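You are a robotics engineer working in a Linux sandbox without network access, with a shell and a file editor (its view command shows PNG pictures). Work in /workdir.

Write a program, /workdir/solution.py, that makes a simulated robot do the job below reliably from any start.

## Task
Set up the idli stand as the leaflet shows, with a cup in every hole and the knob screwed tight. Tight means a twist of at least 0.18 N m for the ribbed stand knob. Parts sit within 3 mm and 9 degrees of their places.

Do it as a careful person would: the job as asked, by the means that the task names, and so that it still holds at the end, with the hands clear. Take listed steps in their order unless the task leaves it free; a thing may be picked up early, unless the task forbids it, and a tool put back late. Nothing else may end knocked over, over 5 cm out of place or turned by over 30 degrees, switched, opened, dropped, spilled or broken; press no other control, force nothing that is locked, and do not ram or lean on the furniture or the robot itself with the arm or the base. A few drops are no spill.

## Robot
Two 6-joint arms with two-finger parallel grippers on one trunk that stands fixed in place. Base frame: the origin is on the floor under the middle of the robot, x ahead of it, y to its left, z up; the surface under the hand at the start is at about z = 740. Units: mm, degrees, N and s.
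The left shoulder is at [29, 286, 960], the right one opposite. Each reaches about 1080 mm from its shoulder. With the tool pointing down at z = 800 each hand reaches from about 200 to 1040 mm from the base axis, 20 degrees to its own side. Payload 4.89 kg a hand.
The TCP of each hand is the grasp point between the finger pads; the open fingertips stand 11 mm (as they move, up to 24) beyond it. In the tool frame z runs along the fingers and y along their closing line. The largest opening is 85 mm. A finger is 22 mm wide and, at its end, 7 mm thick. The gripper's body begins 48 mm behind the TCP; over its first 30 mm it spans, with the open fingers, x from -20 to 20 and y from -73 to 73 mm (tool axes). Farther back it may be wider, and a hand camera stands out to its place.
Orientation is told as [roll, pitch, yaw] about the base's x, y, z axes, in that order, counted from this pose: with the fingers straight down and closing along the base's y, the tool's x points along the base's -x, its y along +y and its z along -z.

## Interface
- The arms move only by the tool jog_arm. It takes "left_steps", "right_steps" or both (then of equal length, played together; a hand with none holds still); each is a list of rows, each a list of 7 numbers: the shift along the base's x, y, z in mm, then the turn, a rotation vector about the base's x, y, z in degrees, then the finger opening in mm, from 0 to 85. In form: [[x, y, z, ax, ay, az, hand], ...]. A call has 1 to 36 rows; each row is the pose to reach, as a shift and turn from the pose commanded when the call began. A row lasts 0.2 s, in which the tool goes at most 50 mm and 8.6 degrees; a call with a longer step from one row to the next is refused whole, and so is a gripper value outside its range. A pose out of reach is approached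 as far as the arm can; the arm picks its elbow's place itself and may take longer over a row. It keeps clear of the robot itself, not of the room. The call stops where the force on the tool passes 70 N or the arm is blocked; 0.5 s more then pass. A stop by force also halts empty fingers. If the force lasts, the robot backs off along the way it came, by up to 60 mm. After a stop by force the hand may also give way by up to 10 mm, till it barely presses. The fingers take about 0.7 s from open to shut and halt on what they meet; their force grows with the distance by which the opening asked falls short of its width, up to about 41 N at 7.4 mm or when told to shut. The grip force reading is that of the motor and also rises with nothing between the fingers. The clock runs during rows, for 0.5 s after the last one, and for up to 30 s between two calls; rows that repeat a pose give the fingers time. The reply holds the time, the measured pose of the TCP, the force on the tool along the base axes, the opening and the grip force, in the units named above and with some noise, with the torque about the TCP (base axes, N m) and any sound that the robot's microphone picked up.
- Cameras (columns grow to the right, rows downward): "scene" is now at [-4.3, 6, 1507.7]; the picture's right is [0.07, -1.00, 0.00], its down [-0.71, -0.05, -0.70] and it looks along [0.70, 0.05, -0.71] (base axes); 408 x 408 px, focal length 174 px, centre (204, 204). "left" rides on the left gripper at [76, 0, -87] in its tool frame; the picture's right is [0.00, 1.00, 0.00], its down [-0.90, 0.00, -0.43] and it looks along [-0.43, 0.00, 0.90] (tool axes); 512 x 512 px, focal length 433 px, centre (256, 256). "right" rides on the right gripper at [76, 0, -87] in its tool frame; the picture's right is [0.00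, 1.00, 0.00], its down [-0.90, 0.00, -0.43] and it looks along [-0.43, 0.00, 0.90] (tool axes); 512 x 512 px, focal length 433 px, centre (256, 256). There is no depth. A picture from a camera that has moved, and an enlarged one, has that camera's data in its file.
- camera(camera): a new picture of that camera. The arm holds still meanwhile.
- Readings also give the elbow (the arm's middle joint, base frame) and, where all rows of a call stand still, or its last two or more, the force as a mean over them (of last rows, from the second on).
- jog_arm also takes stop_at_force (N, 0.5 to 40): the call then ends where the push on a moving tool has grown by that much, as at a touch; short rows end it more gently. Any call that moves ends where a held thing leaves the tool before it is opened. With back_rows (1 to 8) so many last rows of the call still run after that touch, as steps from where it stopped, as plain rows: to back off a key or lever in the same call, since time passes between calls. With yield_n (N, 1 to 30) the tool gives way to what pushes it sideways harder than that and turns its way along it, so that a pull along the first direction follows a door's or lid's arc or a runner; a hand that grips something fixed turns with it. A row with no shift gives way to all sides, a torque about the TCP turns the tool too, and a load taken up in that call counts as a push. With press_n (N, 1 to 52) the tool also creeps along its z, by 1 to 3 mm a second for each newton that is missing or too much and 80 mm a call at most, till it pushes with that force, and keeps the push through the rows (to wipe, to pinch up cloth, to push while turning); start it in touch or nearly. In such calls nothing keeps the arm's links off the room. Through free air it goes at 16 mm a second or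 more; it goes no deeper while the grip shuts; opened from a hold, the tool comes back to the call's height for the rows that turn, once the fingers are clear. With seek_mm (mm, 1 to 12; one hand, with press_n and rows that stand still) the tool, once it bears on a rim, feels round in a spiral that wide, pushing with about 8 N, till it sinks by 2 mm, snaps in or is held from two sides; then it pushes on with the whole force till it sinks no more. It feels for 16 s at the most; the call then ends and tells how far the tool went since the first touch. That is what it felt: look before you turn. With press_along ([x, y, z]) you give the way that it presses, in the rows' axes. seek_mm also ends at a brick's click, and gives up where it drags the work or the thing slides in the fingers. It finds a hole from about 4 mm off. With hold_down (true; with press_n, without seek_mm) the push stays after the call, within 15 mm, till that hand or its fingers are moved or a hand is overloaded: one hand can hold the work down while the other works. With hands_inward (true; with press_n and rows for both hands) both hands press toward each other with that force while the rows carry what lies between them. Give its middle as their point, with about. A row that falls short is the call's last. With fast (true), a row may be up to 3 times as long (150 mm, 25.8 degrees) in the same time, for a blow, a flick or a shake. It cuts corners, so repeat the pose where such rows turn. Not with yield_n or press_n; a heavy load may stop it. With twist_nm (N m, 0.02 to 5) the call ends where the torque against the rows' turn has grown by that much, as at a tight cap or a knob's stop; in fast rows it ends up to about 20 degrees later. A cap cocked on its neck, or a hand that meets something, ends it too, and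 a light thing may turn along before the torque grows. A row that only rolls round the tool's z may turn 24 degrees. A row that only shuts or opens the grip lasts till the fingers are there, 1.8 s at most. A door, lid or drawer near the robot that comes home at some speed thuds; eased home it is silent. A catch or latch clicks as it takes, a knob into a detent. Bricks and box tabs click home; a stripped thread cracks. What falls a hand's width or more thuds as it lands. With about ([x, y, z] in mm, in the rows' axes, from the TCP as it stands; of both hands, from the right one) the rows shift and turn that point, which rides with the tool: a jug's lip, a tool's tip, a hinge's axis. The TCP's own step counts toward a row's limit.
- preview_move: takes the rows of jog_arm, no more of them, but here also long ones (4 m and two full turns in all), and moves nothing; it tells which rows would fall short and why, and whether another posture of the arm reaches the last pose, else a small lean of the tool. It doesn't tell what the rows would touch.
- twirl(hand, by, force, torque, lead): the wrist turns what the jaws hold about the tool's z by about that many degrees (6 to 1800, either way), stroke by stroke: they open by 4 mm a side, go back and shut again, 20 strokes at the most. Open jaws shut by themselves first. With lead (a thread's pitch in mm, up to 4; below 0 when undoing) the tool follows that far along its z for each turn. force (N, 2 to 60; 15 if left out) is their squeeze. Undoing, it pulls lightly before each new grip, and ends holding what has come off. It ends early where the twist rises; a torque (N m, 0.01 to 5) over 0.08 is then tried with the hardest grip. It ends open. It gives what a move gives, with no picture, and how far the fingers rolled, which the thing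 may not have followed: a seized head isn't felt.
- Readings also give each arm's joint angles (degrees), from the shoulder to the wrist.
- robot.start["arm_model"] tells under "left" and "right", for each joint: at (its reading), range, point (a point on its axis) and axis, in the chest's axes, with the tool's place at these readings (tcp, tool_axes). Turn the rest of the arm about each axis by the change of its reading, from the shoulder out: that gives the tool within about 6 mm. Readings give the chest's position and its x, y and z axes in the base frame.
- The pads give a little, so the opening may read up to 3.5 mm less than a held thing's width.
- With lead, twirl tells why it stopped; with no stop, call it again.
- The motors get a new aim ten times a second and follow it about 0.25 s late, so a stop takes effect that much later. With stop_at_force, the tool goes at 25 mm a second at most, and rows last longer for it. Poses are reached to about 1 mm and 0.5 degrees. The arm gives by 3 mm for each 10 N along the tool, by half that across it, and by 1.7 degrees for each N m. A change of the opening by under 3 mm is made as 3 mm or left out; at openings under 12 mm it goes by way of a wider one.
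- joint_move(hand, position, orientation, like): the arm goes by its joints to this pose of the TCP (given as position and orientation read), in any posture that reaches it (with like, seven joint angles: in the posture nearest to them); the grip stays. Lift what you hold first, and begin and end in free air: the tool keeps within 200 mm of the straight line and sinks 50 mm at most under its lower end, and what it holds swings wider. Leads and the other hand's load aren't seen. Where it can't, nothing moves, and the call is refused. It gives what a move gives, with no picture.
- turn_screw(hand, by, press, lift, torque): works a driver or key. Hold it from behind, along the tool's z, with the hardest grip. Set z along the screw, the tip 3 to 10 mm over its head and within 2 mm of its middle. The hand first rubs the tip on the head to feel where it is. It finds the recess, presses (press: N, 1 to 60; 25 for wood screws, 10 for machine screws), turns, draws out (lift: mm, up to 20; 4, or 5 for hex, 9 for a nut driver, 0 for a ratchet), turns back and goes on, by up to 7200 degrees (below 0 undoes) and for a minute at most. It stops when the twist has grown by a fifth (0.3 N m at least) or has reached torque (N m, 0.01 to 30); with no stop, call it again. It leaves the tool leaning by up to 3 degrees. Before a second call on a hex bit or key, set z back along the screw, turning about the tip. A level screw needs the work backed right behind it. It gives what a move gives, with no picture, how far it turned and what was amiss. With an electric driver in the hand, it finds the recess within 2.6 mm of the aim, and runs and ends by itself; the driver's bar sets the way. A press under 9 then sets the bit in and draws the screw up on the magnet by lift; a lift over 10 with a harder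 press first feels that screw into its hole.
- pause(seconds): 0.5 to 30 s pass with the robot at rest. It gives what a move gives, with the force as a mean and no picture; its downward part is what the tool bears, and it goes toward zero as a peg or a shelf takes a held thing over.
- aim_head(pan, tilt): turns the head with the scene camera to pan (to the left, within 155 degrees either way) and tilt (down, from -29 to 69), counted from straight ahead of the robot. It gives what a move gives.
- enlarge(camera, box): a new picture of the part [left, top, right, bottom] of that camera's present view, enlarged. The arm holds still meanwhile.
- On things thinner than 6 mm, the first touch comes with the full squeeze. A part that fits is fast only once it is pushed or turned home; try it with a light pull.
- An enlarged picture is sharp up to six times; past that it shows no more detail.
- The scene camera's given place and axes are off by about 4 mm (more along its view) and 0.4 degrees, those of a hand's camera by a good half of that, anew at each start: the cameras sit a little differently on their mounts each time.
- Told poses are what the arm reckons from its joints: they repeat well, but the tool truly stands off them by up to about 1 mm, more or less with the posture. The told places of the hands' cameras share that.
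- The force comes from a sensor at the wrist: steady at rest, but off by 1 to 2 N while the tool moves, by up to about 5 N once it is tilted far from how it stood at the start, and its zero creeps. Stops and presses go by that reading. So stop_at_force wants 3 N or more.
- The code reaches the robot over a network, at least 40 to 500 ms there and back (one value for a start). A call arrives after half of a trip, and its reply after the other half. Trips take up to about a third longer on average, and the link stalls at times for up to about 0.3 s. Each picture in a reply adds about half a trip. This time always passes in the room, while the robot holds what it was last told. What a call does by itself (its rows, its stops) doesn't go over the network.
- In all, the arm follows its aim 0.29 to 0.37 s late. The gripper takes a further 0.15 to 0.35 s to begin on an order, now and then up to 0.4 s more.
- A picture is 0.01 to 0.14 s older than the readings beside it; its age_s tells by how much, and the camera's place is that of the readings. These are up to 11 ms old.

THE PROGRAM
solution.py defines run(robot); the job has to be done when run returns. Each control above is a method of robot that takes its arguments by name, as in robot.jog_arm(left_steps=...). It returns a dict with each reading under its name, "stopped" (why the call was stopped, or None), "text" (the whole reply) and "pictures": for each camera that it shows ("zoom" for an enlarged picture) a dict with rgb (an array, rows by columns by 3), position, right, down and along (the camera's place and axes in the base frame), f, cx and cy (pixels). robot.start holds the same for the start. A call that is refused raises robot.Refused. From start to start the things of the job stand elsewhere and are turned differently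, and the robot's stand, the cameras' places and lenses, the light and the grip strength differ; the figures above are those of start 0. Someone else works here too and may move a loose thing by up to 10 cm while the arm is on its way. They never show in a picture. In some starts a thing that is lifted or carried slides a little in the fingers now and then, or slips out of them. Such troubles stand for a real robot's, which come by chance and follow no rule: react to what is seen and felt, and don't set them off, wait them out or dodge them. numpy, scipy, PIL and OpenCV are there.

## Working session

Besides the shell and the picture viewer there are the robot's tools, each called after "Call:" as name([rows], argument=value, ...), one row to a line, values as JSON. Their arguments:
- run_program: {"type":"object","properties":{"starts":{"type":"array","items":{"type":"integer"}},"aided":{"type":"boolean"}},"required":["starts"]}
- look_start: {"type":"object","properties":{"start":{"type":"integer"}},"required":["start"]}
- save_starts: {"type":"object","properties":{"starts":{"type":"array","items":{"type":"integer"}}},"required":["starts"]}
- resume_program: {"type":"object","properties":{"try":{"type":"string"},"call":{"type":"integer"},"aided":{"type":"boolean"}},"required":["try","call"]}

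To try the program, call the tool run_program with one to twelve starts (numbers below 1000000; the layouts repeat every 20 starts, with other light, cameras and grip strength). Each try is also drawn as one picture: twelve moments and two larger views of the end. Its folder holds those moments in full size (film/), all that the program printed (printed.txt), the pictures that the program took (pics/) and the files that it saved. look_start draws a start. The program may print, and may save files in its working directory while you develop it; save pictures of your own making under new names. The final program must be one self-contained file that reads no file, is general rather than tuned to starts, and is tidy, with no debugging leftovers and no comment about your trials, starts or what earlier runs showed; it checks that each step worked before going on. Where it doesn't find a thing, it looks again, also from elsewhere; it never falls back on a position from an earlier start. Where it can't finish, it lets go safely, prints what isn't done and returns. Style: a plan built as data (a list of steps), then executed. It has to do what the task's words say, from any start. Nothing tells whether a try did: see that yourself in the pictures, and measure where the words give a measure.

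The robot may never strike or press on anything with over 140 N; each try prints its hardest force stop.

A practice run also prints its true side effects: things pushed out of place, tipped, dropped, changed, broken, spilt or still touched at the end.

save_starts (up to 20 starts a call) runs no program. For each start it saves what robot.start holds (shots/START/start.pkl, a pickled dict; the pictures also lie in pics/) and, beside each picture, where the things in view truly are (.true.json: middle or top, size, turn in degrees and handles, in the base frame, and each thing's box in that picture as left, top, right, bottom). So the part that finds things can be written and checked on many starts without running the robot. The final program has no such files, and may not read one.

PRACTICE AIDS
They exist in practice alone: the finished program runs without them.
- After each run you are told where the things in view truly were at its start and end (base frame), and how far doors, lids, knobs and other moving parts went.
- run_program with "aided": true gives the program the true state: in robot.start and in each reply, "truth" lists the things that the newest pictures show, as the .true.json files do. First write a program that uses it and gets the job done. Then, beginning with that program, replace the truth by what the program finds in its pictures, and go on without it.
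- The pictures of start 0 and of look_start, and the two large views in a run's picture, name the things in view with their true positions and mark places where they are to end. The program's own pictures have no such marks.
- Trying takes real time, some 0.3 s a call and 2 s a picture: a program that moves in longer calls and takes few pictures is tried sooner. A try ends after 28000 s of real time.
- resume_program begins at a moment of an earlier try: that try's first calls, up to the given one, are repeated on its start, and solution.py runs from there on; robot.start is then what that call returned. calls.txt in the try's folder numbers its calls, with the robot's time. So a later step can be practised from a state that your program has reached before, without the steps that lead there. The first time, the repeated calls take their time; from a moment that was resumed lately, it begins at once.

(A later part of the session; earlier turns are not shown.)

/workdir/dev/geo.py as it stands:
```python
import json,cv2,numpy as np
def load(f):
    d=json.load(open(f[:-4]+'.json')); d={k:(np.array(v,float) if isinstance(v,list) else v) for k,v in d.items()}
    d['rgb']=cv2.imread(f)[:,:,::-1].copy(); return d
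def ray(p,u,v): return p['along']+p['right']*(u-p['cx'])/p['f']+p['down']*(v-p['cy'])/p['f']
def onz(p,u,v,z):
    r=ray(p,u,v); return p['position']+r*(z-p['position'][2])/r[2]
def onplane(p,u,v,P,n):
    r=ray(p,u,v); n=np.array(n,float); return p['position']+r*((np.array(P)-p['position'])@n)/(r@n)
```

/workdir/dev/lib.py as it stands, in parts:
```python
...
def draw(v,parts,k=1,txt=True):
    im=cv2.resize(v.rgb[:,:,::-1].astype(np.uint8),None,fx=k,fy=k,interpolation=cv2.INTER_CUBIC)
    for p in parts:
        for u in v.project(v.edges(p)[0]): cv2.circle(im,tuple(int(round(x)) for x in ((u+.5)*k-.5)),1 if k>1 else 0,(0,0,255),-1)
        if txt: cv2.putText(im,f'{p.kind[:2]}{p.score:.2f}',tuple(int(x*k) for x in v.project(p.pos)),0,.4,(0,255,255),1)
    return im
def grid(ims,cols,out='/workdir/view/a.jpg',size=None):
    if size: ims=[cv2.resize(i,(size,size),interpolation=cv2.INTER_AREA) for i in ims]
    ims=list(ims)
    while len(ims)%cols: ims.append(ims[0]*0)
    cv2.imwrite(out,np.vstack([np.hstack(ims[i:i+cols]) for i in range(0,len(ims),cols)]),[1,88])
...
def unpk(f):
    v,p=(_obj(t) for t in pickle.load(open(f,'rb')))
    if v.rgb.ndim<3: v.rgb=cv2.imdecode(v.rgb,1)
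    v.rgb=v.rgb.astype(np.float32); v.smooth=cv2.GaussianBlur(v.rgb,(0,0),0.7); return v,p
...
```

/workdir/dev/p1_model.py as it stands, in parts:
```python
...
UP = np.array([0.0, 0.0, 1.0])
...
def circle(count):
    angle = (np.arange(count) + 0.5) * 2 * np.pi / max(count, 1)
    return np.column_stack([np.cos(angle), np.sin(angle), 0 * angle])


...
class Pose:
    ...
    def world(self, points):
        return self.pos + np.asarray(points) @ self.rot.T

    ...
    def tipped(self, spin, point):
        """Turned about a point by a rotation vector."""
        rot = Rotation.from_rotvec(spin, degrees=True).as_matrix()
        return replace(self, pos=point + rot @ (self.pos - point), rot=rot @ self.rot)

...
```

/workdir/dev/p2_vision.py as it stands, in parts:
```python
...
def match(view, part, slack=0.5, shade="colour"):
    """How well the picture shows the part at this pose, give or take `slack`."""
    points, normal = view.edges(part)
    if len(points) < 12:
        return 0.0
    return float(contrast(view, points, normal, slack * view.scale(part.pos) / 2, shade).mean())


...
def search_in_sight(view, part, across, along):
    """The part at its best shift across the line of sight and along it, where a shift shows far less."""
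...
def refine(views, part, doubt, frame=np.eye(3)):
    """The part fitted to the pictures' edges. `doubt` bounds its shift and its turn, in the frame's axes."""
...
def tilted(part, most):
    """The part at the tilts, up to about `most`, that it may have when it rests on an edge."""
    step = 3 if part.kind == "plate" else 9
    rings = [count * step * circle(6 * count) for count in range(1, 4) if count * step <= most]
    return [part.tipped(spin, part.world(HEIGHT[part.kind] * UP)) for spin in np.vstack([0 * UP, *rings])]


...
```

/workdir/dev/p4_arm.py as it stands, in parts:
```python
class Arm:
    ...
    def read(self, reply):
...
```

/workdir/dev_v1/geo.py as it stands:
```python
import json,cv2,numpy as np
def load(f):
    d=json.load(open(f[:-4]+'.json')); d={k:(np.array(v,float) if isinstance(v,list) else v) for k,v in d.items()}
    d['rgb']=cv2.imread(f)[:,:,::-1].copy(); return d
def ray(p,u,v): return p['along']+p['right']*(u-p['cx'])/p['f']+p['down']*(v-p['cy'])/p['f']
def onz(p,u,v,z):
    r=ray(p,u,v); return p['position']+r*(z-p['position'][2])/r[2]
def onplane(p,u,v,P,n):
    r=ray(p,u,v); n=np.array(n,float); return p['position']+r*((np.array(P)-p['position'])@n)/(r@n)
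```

```bash
cd /workdir; grep -h END runs/015*/log.txt; for s in 1 3 4 5; do echo == $s; sed -n '/STEP screw/,/TROUBLE/p' runs/015_start$s/log.txt | grep -v "strokes\|rolled" | cut -c1-170; done
```

```text
[734 t1612] END real 2439 cpu 189
[640 t1638] END real 2102 cpu 175
[685 t1490] END real 2198 cpu 184
[649 t1538] END real 1958 cpu 214
[882 t2182] END real 2018 cpu 396
[233 t524] END real 471 cpu 95
== 1
[533 t1043] STEP screw the knob tight cpu 137
[539 t1212]    > stopped: the twist at the wrist rose to the torque asked for [699.8, 59.9, 931.2] F [0.0, 0.4, 0.1] M [-0.07, -0.02, -0.02] w 44.4
[542 t1216]    press [700.0, 59.9, 931.5] [-0.2, -0.3, -18.8] F [-4.7, -3.8, 19.8] M [0.03, 0.09, 0.01]
[543 t1217]    press [700.1, 59.8, 931.4] [-0.2, -0.4, -21.3] F [-4.2, -3.4, 19.7] M [-0.26, 0.11, 0.21]
[544 t1218]    press [700.2, 59.8, 931.2] [-0.3, -0.4, -24.4] F [-2.0, -3.5, 19.8] M [-0.22, 0.08, 0.21]
[545 t1220]    press [700.3, 59.8, 931.1] [-0.3, -0.4, -27.4] F [-1.2, -3.5, 19.2] M [-0.21, 0.05, 0.26]
[546 t1221]    press [700.1, 60.1, 930.9] [-0.2, -0.7, -30.3] F [-1.6, -3.5, 19.4] M [-0.17, 0.08, 0.23]
[547 t1223]    press [700.3, 60.0, 930.8] [-0.3, -0.5, -33.3] F [-1.7, -3.4, 21.9] M [-0.21, 0.11, 0.24]
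[548 t1224]    press [700.3, 60.0, 930.6] [-0.2, -0.6, -36.2] F [-1.5, -3.9, 19.5] M [-0.13, -0.01, 0.31]
[549 t1225]    press [700.2, 60.0, 930.4] [0.0, -0.7, -39.4] F [-1.5, -3.6, 19.3] M [-0.19, 0.13, 0.33]
[551 t1228] TROUBLE the left hand did not arrive (it fell short)
== 3
[497 t1098] STEP screw the knob tight cpu 124
[503 t1270]    > stopped: the twist at the wrist rose to the torque asked for [827.8, 51.7, 928.6] F [-0.5, 0.2, 0.4] M [-0.01, -0.09, 0.0] w 43.9
[506 t1276]    press [827.9, 52.2, 928.8] [0.1, -0.2, -16.9] F [-3.6, 1.7, 18.6] M [0.04, -0.01, 0.01]
[507 t1277]    press [827.8, 52.2, 928.7] [0.0, -0.5, -19.2] F [-4.2, 1.3, 19.9] M [0.12, -0.11, 0.2]
[508 t1279]    press [827.9, 52.1, 928.6] [0.2, -0.2, -22.1] F [-4.2, 1.8, 20.6] M [-0.04, -0.05, 0.24]
[509 t1280]    press [828.0, 52.2, 928.5] [0.0, -0.2, -25.0] F [-3.9, 1.2, 19.2] M [0.1, -0.06, 0.27]
[510 t1282]    press [828.0, 52.2, 928.4] [0.1, -0.4, -28.4] F [-4.5, 1.7, 20.1] M [-0.06, -0.09, 0.28]
[511 t1283]    press [828.0, 52.1, 928.2] [0.1, -0.4, -31.3] F [-4.0, 1.2, 18.4] M [-0.02, -0.05, 0.32]
[512 t1285]    press [828.3, 51.9, 927.8] [0.0, -0.2, -34.2] F [-4.2, 1.6, 20.7] M [0.05, -0.05, 0.32]
[514 t1289] TROUBLE the left hand did not arrive (it fell short)
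== 4
[505 t990] STEP screw the knob tight cpu 135
[512 t1170]    > stopped: the twist at the wrist rose to the torque asked for [622.6, 113.7, 926.9] F [1.7, 0.8, 0.1] M [-0.1, 0.26, 0.0] w 43.9
[515 t1173]    press [622.4, 113.4, 927.1] [0.1, -0.2, -16.5] F [-3.1, 3.2, 19.2] M [-0.04, 0.24, 0.01]
[516 t1174]    press [622.3, 113.4, 926.4] [0.0, -0.4, -19.3] F [-2.0, 3.5, 18.8] M [-0.21, 0.32, 0.2]
[517 t1176]    press [622.8, 113.5, 925.7] [-0.2, -0.4, -22.0] F [0.7, 2.7, 18.7] M [-0.09, 0.32, 0.2]
[518 t1177]    press [622.8, 113.1, 924.7] [0.3, -0.6, -25.2] F [0.7, 1.9, 18.7] M [0.06, 0.32, 0.17]
[519 t1178]    press [622.7, 113.3, 923.6] [0.1, -0.5, -28.3] F [0.3, 0.4, 20.1] M [-0.08, 0.24, 0.1]
[520 t1180]    press [622.8, 112.8, 922.4] [0.2, -0.2, -31.3] F [1.0, 0.9, 18.3] M [-0.21, 0.3, 0.15]
[521 t1181]    press [622.6, 113.1, 921.5] [0.3, -0.6, -34.1] F [1.0, 0.4, 19.0] M [-0.12, 0.21, 0.2]
[522 t1182]    press [622.7, 113.1, 920.7] [0.2, -0.4, -37.4] F [1.7, 0.0, 18.8] M [-0.09, 0.26, 0.17]
[523 t1183]    press [622.7, 113.1, 920.1] [0.3, -0.2, -40.0] F [0.8, 0.5, 19.2] M [-0.15, 0.27, 0.19]
[524 t1184]    press [622.7, 113.1, 919.1] [0.1, -0.3, -43.1] F [0.5, 0.1, 19.1] M [-0.09, 0.17, 0.15]
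[525 t1186]    press [622.7, 113.2, 918.2] [0.3, -0.4, -46.3] F [2.1, 0.9, 20.1] M [-0.19, 0.32, 0.15]
[526 t1187]    press [622.5, 113.3, 917.2] [0.4, 0.0, -49.1] F [1.5, 0.6, 18.1] M [-0.17, 0.24, 0.15]
[527 t1188]    press [622.8, 113.0, 916.3] [0.2, -0.2, -52.0] F [1.6, 0.4, 18.6] M [-0.15, 0.22, 0.2]
[528 t1190]    press [622.5, 113.1, 915.4] [0.5, -0.2, -55.2] F [1.4, 0.9, 19.4] M [-0.22, 0.25, 0.19]
[529 t1191]    press [622.4, 113.1, 914.6] [0.5, 0.1, -58.2] F [1.9, -0.8, 18.9] M [-0.03, 0.27, 0.22]
[530 t1192]    press [622.6, 113.0, 913.9] [0.5, -0.2, -61.4] F [1.8, -0.2, 18.4] M [-0.08, 0.31, 0.23]
[531 t1193]    press [622.5, 113.1, 912.8] [0.6, 0.2, -64.3] F [1.5, 0.1, 18.0] M [-0.11, 0.23, 0.22]
[532 t1194]    press [622.5, 113.2, 911.9] [0.2, 0.1, -67.2] F [-0.1, -0.8, 18.3] M [-0.07, 0.39, 0.19]
[533 t1196]    press [622.5, 113.0, 911.1] [0.6, 0.1, -70.2] F [0.1, 1.0, 19.6] M [-0.19, 0.16, 0.17]
[534 t1197]    press [622.5, 112.8, 910.6] [0.3, -0.3, -73.0] F [0.5, 0.5, 18.9] M [-0.28, 0.27, 0.27]
[535 t1198]    press [622.6, 112.4, 910.5] [0.4, -0.4, -75.9] F [0.9, -0.4, 19.4] M [-0.27, 0.44, 0.36]
[537 t1202] TROUBLE the left hand did not arrive (it fell short)
== 5
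[523 t1071] STEP screw the knob tight cpu 161
[529 t1246]    > stopped: the twist at the wrist rose to the torque asked for [624.0, 102.4, 928.5] F [-0.2, -0.3, -0.6] M [0.05, 0.02, 0.03] w 44.0
[532 t1251]    press [624.0, 102.4, 928.5] [0.2, -0.3, -17.8] F [-3.8, 2.6, 21.1] M [0.05, 0.17, 0.03]
[533 t1253]    press [624.1, 102.4, 928.4] [0.1, -0.1, -20.1] F [-4.6, 1.5, 20.6] M [0.18, 0.08, 0.25]
[534 t1254]    press [624.1, 102.5, 928.3] [-0.1, -0.2, -23.2] F [-4.1, 1.9, 20.8] M [0.1, 0.1, 0.29]
[535 t1255]    press [624.2, 102.4, 928.3] [0.0, 0.0, -26.0] F [-4.0, 2.2, 18.9] M [-0.04, 0.17, 0.35]
[536 t1257]    press [624.2, 102.4, 928.2] [-0.1, -0.3, -29.0] F [-3.6, 1.8, 18.9] M [0.02, 0.15, 0.34]
[538 t1260] TROUBLE the left hand did not arrive (it fell short)
```

```bash
cd /workdir; echo == 8; sed -n '/STEP set cup 1/,+14p' runs/015_start8/log.txt | cut -c1-200; echo == 7; grep -B4 -A4 "TROUBLE the \(cup\|spacer\)" runs/015_start7/log.txt | cut -c1-330; sed -n '/STEP set cup 4 into plate 3/,+8p' runs/015_start7/log.txt | cut -c1-200; echo == 1;  grep -B4 -A9 "TROUBLE the fingers" runs/015_start1/log.txt | cut -c1-260
```

```text
== 8
[94 t200] STEP set cup 1 into plate 1 cpu 24
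[94 t200]  take left cup [ 645.4 -100.   744. ] score 13.9 lean 0 yaw -30
[97 t207]   locate cup [647.4 -99.4 744. ] y0.0 tilt0.0 s0.59  moved [ 2.1  0.6 -0. ]
[101 t215] TROUBLE the left hand has no clear way
[103 t218]   measure_held cup [647.5 -97.8 783.7] y0.0 tilt0.2 s0.50  slid [ 0.9  0.7 -0.5] spun 0.0 w51.4
[105 t223]    > stopped in row 15 (left hand): touch [646.5, -100.1, 776.4] F [0.0, 0.1, 1.0] M [-0.02, -0.02, 0.0] w 51.4
[115 t237]   find_stand foot [824.8  59.3 740. ] y39.7 tilt0.0 s0.51 
[115 t237]   detect p(673,248)0.67 p(855,248)0.64 c(813,-88)0.59 c(715,-357)0.58 c(641,-184)0.58 c(725,-189)0.57 c(730,-104)0.57 c(630,-353)0.57 c(645,-99)0.57 c(809,-193)0.57 c(702,-280)0.56 c(636,-2
[119 t255]   fit_stand foot [828.6  61.6 739.8] y39.1 tilt0.0 s0.54  moved [3.8 2.3]
[119 t255]   inspect False cup [867.6  64.4 763.2] y-51.3 tilt9.1 s0.22  off [-6.8  6.3 -5.8]
[119 t255]   inspect False cup [824.5 111.1 760.8] y-51.9 tilt9.5 s0.22  off [-7.2  2.9 -8.2]
[119 t255]   inspect False cup [773.3  74.2 762.8] y-51.5 tilt0.4 s0.24  off [-8.5  7.5 -6. ]
[119 t255]   inspect False cup [811.3  18.6 760.3] y-51.2 tilt10.0 s0.20  off [-11.    1.7  -8.7]
[119 t255]  take left cup [644.8 -99.3 744. ] score 13.9 lean 0 yaw -30
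[122 t267]   locate cup [646.9 -98.7 744. ] y0.0 tilt0.0 s0.58  moved [2.1 0.6 0. ]
== 7
[41 t94]   sight_rod foot [769.4  55.4 741. ] y3.0 tilt0.0 s0.56  moved [ 0.2 -0.2]
[41 t94]  take left spacer [845.1 391.4 744. ] score 16.9 lean 37 yaw 20
[44 t102]   locate spacer [839.9 395.9 755.9] y-1.4 tilt21.5 s0.18  moved [-5.2  4.6 11.9]
[44 t102]   locate knob [840.3 395.7 760.9] y-0.0 tilt21.1 s0.17  moved [-4.9  4.3 16.9]
[44 t102] TROUBLE the spacer is not where it was seen
[52 t115]   find_stand foot [767.   55.8 740. ] y3.0 tilt0.0 s0.55 
[52 t115]   detect p(672,251)0.66 p(854,251)0.63 p(671,434)0.63 c(650,-187)0.58 c(735,-189)0.57 c(652,-101)0.54 c(823,-106)0.53 c(645,-359)0.53 c(647,-273)0.52 c(737,-104)0.52 c(745,-271)0.51 c(731,-361)0.51 c(905,-360)0.51 c(898,-173)0.50 c(893,-289)0.45 s(1002,361)0.52 s(856,463)0.39 s(923,435)0.32 s(816,453)0.31
[56 t132]   fit_stand foot [769.   55.5 739.8] y3.0 tilt0.0 s0.50  moved [ 2.  -0.3]
[56 t132]   inspect False spacer [775.5  59.1 754.5] y3.3 tilt8.7 s0.09  off [5.5 5.2 2.5]
--
[140 t303]   inspect True cup [799.5  90.5 768.2] y53.0 tilt0.4 s0.38  off [-0.3 -0.3 -0.8]
[140 t303] STEP set cup 2 into plate 1 cpu 38
[140 t303]  take right cup [ 893.  -288.7  744. ] score 15.0 lean 28 yaw -0
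[143 t312]   locate cup [ 895.7 -290.4  742.1] y0.0 tilt0.0 s0.28  moved [ 2.7 -1.7 -1.9]
[143 t312] TROUBLE the cup is not where it was seen
[151 t327]   find_stand foot [767.6  56.1 740. ] y2.4 tilt0.0 s0.48 
[151 t327]   detect p(672,251)0.67 p(854,251)0.64 c(650,-187)0.59 c(735,-189)0.57 c(652,-101)0.55 c(645,-359)0.53 c(745,-271)0.52 c(737,-103)0.52 c(823,-106)0.52 c(647,-273)0.51 c(731,-361)0.51 c(898,-173)0.51 c(893,-288)0.42 s(1002,361)0.52 s(927,436)0.47 k(815,452)0.43
[155 t345]   fit_stand foot [769.6  55.5 740.1] y2.6 tilt0.0 s0.50  moved [ 2.  -0.6]
[155 t345]   inspect True cup [801.2  90.1 769. ] y2.6 tilt0.0 s0.44  off [-0.  -0.1 -0.1]
[546 t1190] STEP set cup 4 into plate 3 cpu 159
[546 t1190] TROUBLE no cup is found
[554 t1203]   find_stand foot [767.9  56.1 740. ] y3.5 tilt0.0 s0.39 
[554 t1203]   detect c(893,-288)0.42 k(815,452)0.44
[558 t1219]   fit_stand foot [769.7  55.7 739.9] y2.9 tilt0.0 s0.40  moved [ 1.7 -0.4]
[558 t1219]   inspect True cup [801.3  89.8 861. ] y2.9 tilt0.2 s0.43  off [ 0.1 -0.8  0.1]
[558 t1219]   inspect True cup [735.2  86.9 860.5] y2.9 tilt0.2 s0.46  off [ 0.4 -0.2 -0.4]
[558 t1219]   inspect True cup [738.6  21.3 860.6] y2.9 tilt0.2 s0.44  off [ 0.4  0.4 -0.3]
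[558 t1219]   inspect False cup [792.3  22.1 855. ] y2.8 tilt9.3 s0.23  off [-10.1  -1.9  -6.1]
== 1
[72 t146]   rod [39.5  1.3] 
[72 t146]   sight_rod foot [701.   60.6 740.1] y39.5 tilt0.0 s0.59  moved [0.2 0.2]
[72 t146]  take left plate [621.9 431.7 744. ] score 16.9 lean 37 yaw 20
[75 t152]   locate plate [621.2 434.9 744.1] y-0.1 tilt0.0 s0.63  moved [-0.7  3.2  0.1]
[80 t162] TROUBLE the fingers did not close on the plate
[88 t170]   find_stand foot [698.5  61.3 740. ] y39.5 tilt0.0 s0.55 
[88 t170]   detect p(622,250)0.67 p(802,250)0.63 p(680,405)0.63 c(596,-178)0.60 c(695,-170)0.59 c(682,-94)0.59 c(595,-264)0.58 c(678,-350)0.57 c(766,-96)0.57 c(695,-262)0.56 c(763,-351)0.56 c(597,-93)0.56 c(853,-156)0.55 c(594,-349)0.52 c(874,-256)0.50 s(766,3
[92 t186]   fit_stand foot [700.2  60.9 739.8] y39.5 tilt0.0 s0.50  moved [ 1.6 -0.4]
[92 t186]   inspect False plate [696.9  51.5 774.3] y42.1 tilt6.7 s0.07  off [-3.6 -8.2 -1.5]
[102 t210]   rod [39.5  1.4] 
[102 t210]   sight_rod foot [700.8  60.5 740.2] y39.5 tilt0.0 s0.59  moved [ 0.7 -0.4]
[102 t210]  take left plate [621.8 250.2 744. ] score 16.7 lean 37 yaw -0
[106 t221]   locate plate [621.3 251.3 743.7] y-0.1 tilt0.0 s0.65  moved [-0.5  1.2 -0.3]
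[113 t233]   measure_held plate [701.6  62.4 914.8] y-50.3 tilt0.1 s0.53  slid [0.4 0.3 1.1] spun 0.2 w20.9
```

```bash
cd /workdir; cat > dev/t13.py <<'E'
import sys; sys.path.insert(0,'/workdir/dev')
exec(open('/workdir/dev/lib.py').read())
v,p=unpk('/workdir/runs/015_start7/o143_loc_cup.pkl')
ims=[draw(v,[p],2)]
rough=sorted((search_in_sight(v,q,8,10) for q in tilted(p,27)),key=lambda q:-match(v,q,1.5))
for q in rough[:8]:
    r=refine([v],q,(3,3,3,3,3,0)); print(q.pos,round(q.tilt),round(match(v,q,1.5),2),'->',r.pos,round(r.tilt,1),round(r.score,2))
for k in (4,5,6):
  best=max((refine([v],search_in_sight(v,p.tipped(k*s,p.world(26*UP)),5,6),(3,3,3,3,3,0)) for s in circle(8)),key=lambda q:q.score); print(k,best.pos,best.tilt,best.score)
ims.append(draw(v,[best],2))
for f in ('015_start7/o044_loc_spacer','015_start4/o'+[x for x in sorted(os.listdir('/workdir/runs/015_start4')) if 'fit_st.pkl' in x][-1][1:-4]):
    v,p=unpk(f'/workdir/runs/{f}.pkl'); ims.append(draw(v,[p],2))
grid(ims,4,size=480)
E
python3 dev/t13.py; grep -h "stand is not" -A1 runs/015_start[45]/log.txt | cut -c1-150
```

```text
[ 895.68 -290.47  742.1 ] 0 0.4 -> [ 895.36 -290.39  742.09] 0.7 0.29
[ 890.63 -290.44  743.75] 9 0.39 -> [ 892.54 -290.42  741.96] 7.8 0.35
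[ 893.13 -295.48  741.88] 9 0.3 -> [ 893.03 -294.88  741.96] 8.0 0.22
[ 893.17 -284.9   741.85] 9 0.29 -> [ 892.78 -285.72  742.09] 8.1 0.21
[ 878.3  -293.5   738.94] 27 0.23 -> [ 879.61 -293.58  738.  ] 26.2 0.19
[ 892.01 -285.96  743.68] 18 0.22 -> [ 891.81 -285.78  743.69] 17.8 0.17
[ 880.41 -303.68  738.89] 27 0.21 -> [ 880.84 -304.03  738.59] 27.1 0.18
[ 880.4  -277.12  738.42] 27 0.21 -> [ 880.75 -277.15  737.98] 27.0 0.18
4 [ 893.99 -290.13  740.93] 4.264623923114617 0.4624730050563812
5 [ 892.65 -290.43  741.5 ] 5.878341542421184 0.5183229446411133
6 [ 892.64 -290.42  741.55] 6.142676509534299 0.5142470598220825
[549 t1224] TROUBLE the stand is not where it was
[549 t1224]   fit_stand foot [621.5 113.1 740.2] y-25.3 tilt0.0 s0.13  moved [-1.3 -0.7]
--
[684 t1485] TROUBLE the stand is not where it was
[684 t1485]   fit_stand foot [621.9 112.5 739.9] y-27.1 tilt0.0 s0.15  moved [-0.7 -0.5]
--
[601 t1411] TROUBLE the stand is not where it was
[601 t1411]   fit_stand foot [623.5 101.7 740.2] y-29.8 tilt0.0 s0.16  moved [ 0.7 -0.2]
```

View /workdir/view/a.jpg

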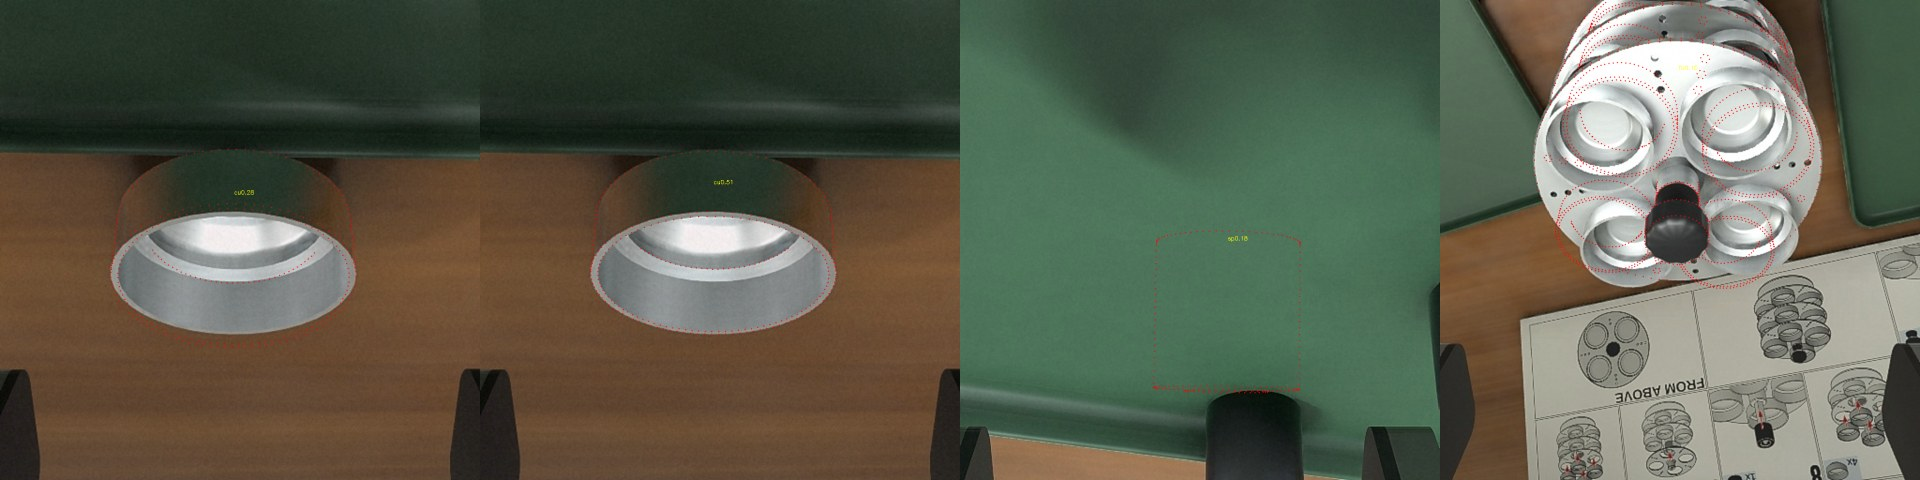

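```bash
cd /workdir; cat dev/t7.py; sed -n 1,12p runs/015_start8/log.txt | cut -c1-500
```

```text
import sys; sys.path.insert(0,'dev')
from lib import *
class Fake:
    def __init__(s,st): s.start=st
for s in map(int,sys.argv[1:]):
    st=pickle.load(open(f'shots/{s}/start.pkl','rb')); plan=make_plan(); job=Job(Fake(st),plan); T={}
    for f in glob.glob(f'shots/{s}/pics/*.true.json'):
        d=json.load(open(f))
        for t in (d['things'] if isinstance(d,dict) else d): T[tuple(t['centre'])]=t
    for t in T.values():
        k=[k for k in HEIGHT if k in t['name']][0]; pos=[*t['centre'][:2],t['centre'][2]-HEIGHT[k]/2]
        if k=='foot': job.stand=Stand.upright(k,pos,t['yaw'])
        else: job.loose.append(Part.upright(k,pos,t['yaw']))
    job.leaflet=find_leaflet(View(st['pictures']['scene']))
    if job.leaflet.score<.5: job.leaflet=Leaflet.upright('leaflet',(972,job.stand.pos[1]+40,742))
    t0=time.time(); out=[]
    for step in plan:
        if step.action!='add': continue
        plates=[p for p in job.stand.members() if p.kind=='plate']; base=plates[-1] if step.kind=='cup' else job.stand
        seat=base.carry(Part.upright(step.kind,step.seat)); g=job.choose(step.kind,seat)
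        if g is None: out.append(step.kind[0]+('!NONE' if job.candidates(step.kind) else '-'))
        else:
            job.loose.remove(g.part); arm=g.arm; held=g.tool.relative(g.part); sc,se=job.seating(arm,job.room(arm),held,seat); tool=se.carry(held.inverse())
            try: r=job.room(arm).route(g.tool.shifted(40*UP),tool.shifted(job.rise(se)*UP),GRIPS[step.kind].width,held); z=f'{r[0].pos[2]:.0f}'
            except Trouble: z='!NOWAY'
            out.append(f'{step.kind[0]}{arm.hand[0].upper()}{180-g.tool.tilt:.0f}/{g.score:.0f}/{z}')
        job.stand=replace(job.stand,load=(*job.stand.load,job.stand.relative(seat)))
    print(s,' '.join(out),f'{time.time()-t0:.0f}s')
[0 t0] STEP slide spacer 1 down the rod cpu 1
[9 t10]   find_stand foot [817.6  70.5 740. ] y0.0 tilt0.0 s0.45 
[9 t10]   detect p(666,260)0.67 p(668,443)0.64 p(848,260)0.64 c(708,-346)0.59 c(806,-77)0.58 c(634,-173)0.58 c(718,-178)0.58 c(723,-93)0.57 c(803,-182)0.57 c(624,-342)0.57 c(696,-269)0.56 c(639,-89)0.55 c(629,-257)0.53 c(904,-116)0.52 c(901,-330)0.51 s(839,369)0.53 s(794,434)0.52 k(851,442)0.43 s(920,430)0.42
[17 t33]   locate plate [672.7 435.5 743.6] y0.1 tilt0.0 s0.67  moved [ 5.2 -7.7 -0.4]
[17 t33]   locate plate [672.5 436.2 744. ] y0.1 tilt0.0 s0.69  moved [ 5. -7.  0.]
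[17 t33]   locate plate [672.  435.9 743.9] y0.1 tilt0.0 s0.69  moved [ 4.5 -7.4 -0.1]
[17 t33]   locate plate [671.9 435.7 744.3] y0.1 tilt0.0 s0.66  moved [ 4.4 -7.6  0.3]
[17 t33]   mount [-0.3 -0.2  0. ] [ 0.1 -0.   0.1] plate [672.2 435.6 744. ] y-0.2 tilt0.0 s0.64 
[26 t60]   locate cup [ 632.6 -359.   738. ] y0.0 tilt0.0 s0.60  moved [ 4.2 -9.4 -6. ]
[26 t60]   locate cup [ 634.6 -356.8  738.5] y0.0 tilt0.0 s0.56  moved [ 6.2 -7.2 -5.5]
[26 t60]   locate cup [ 633.3 -354.3  738.5] y0.0 tilt0.0 s0.65  moved [ 4.9 -4.7 -5.5]
[26 t60]   locate cup [ 636.9 -357.2  740.5] y0.0 tilt0.0 s0.59  moved [ 8.5 -7.7 -3.5]
```

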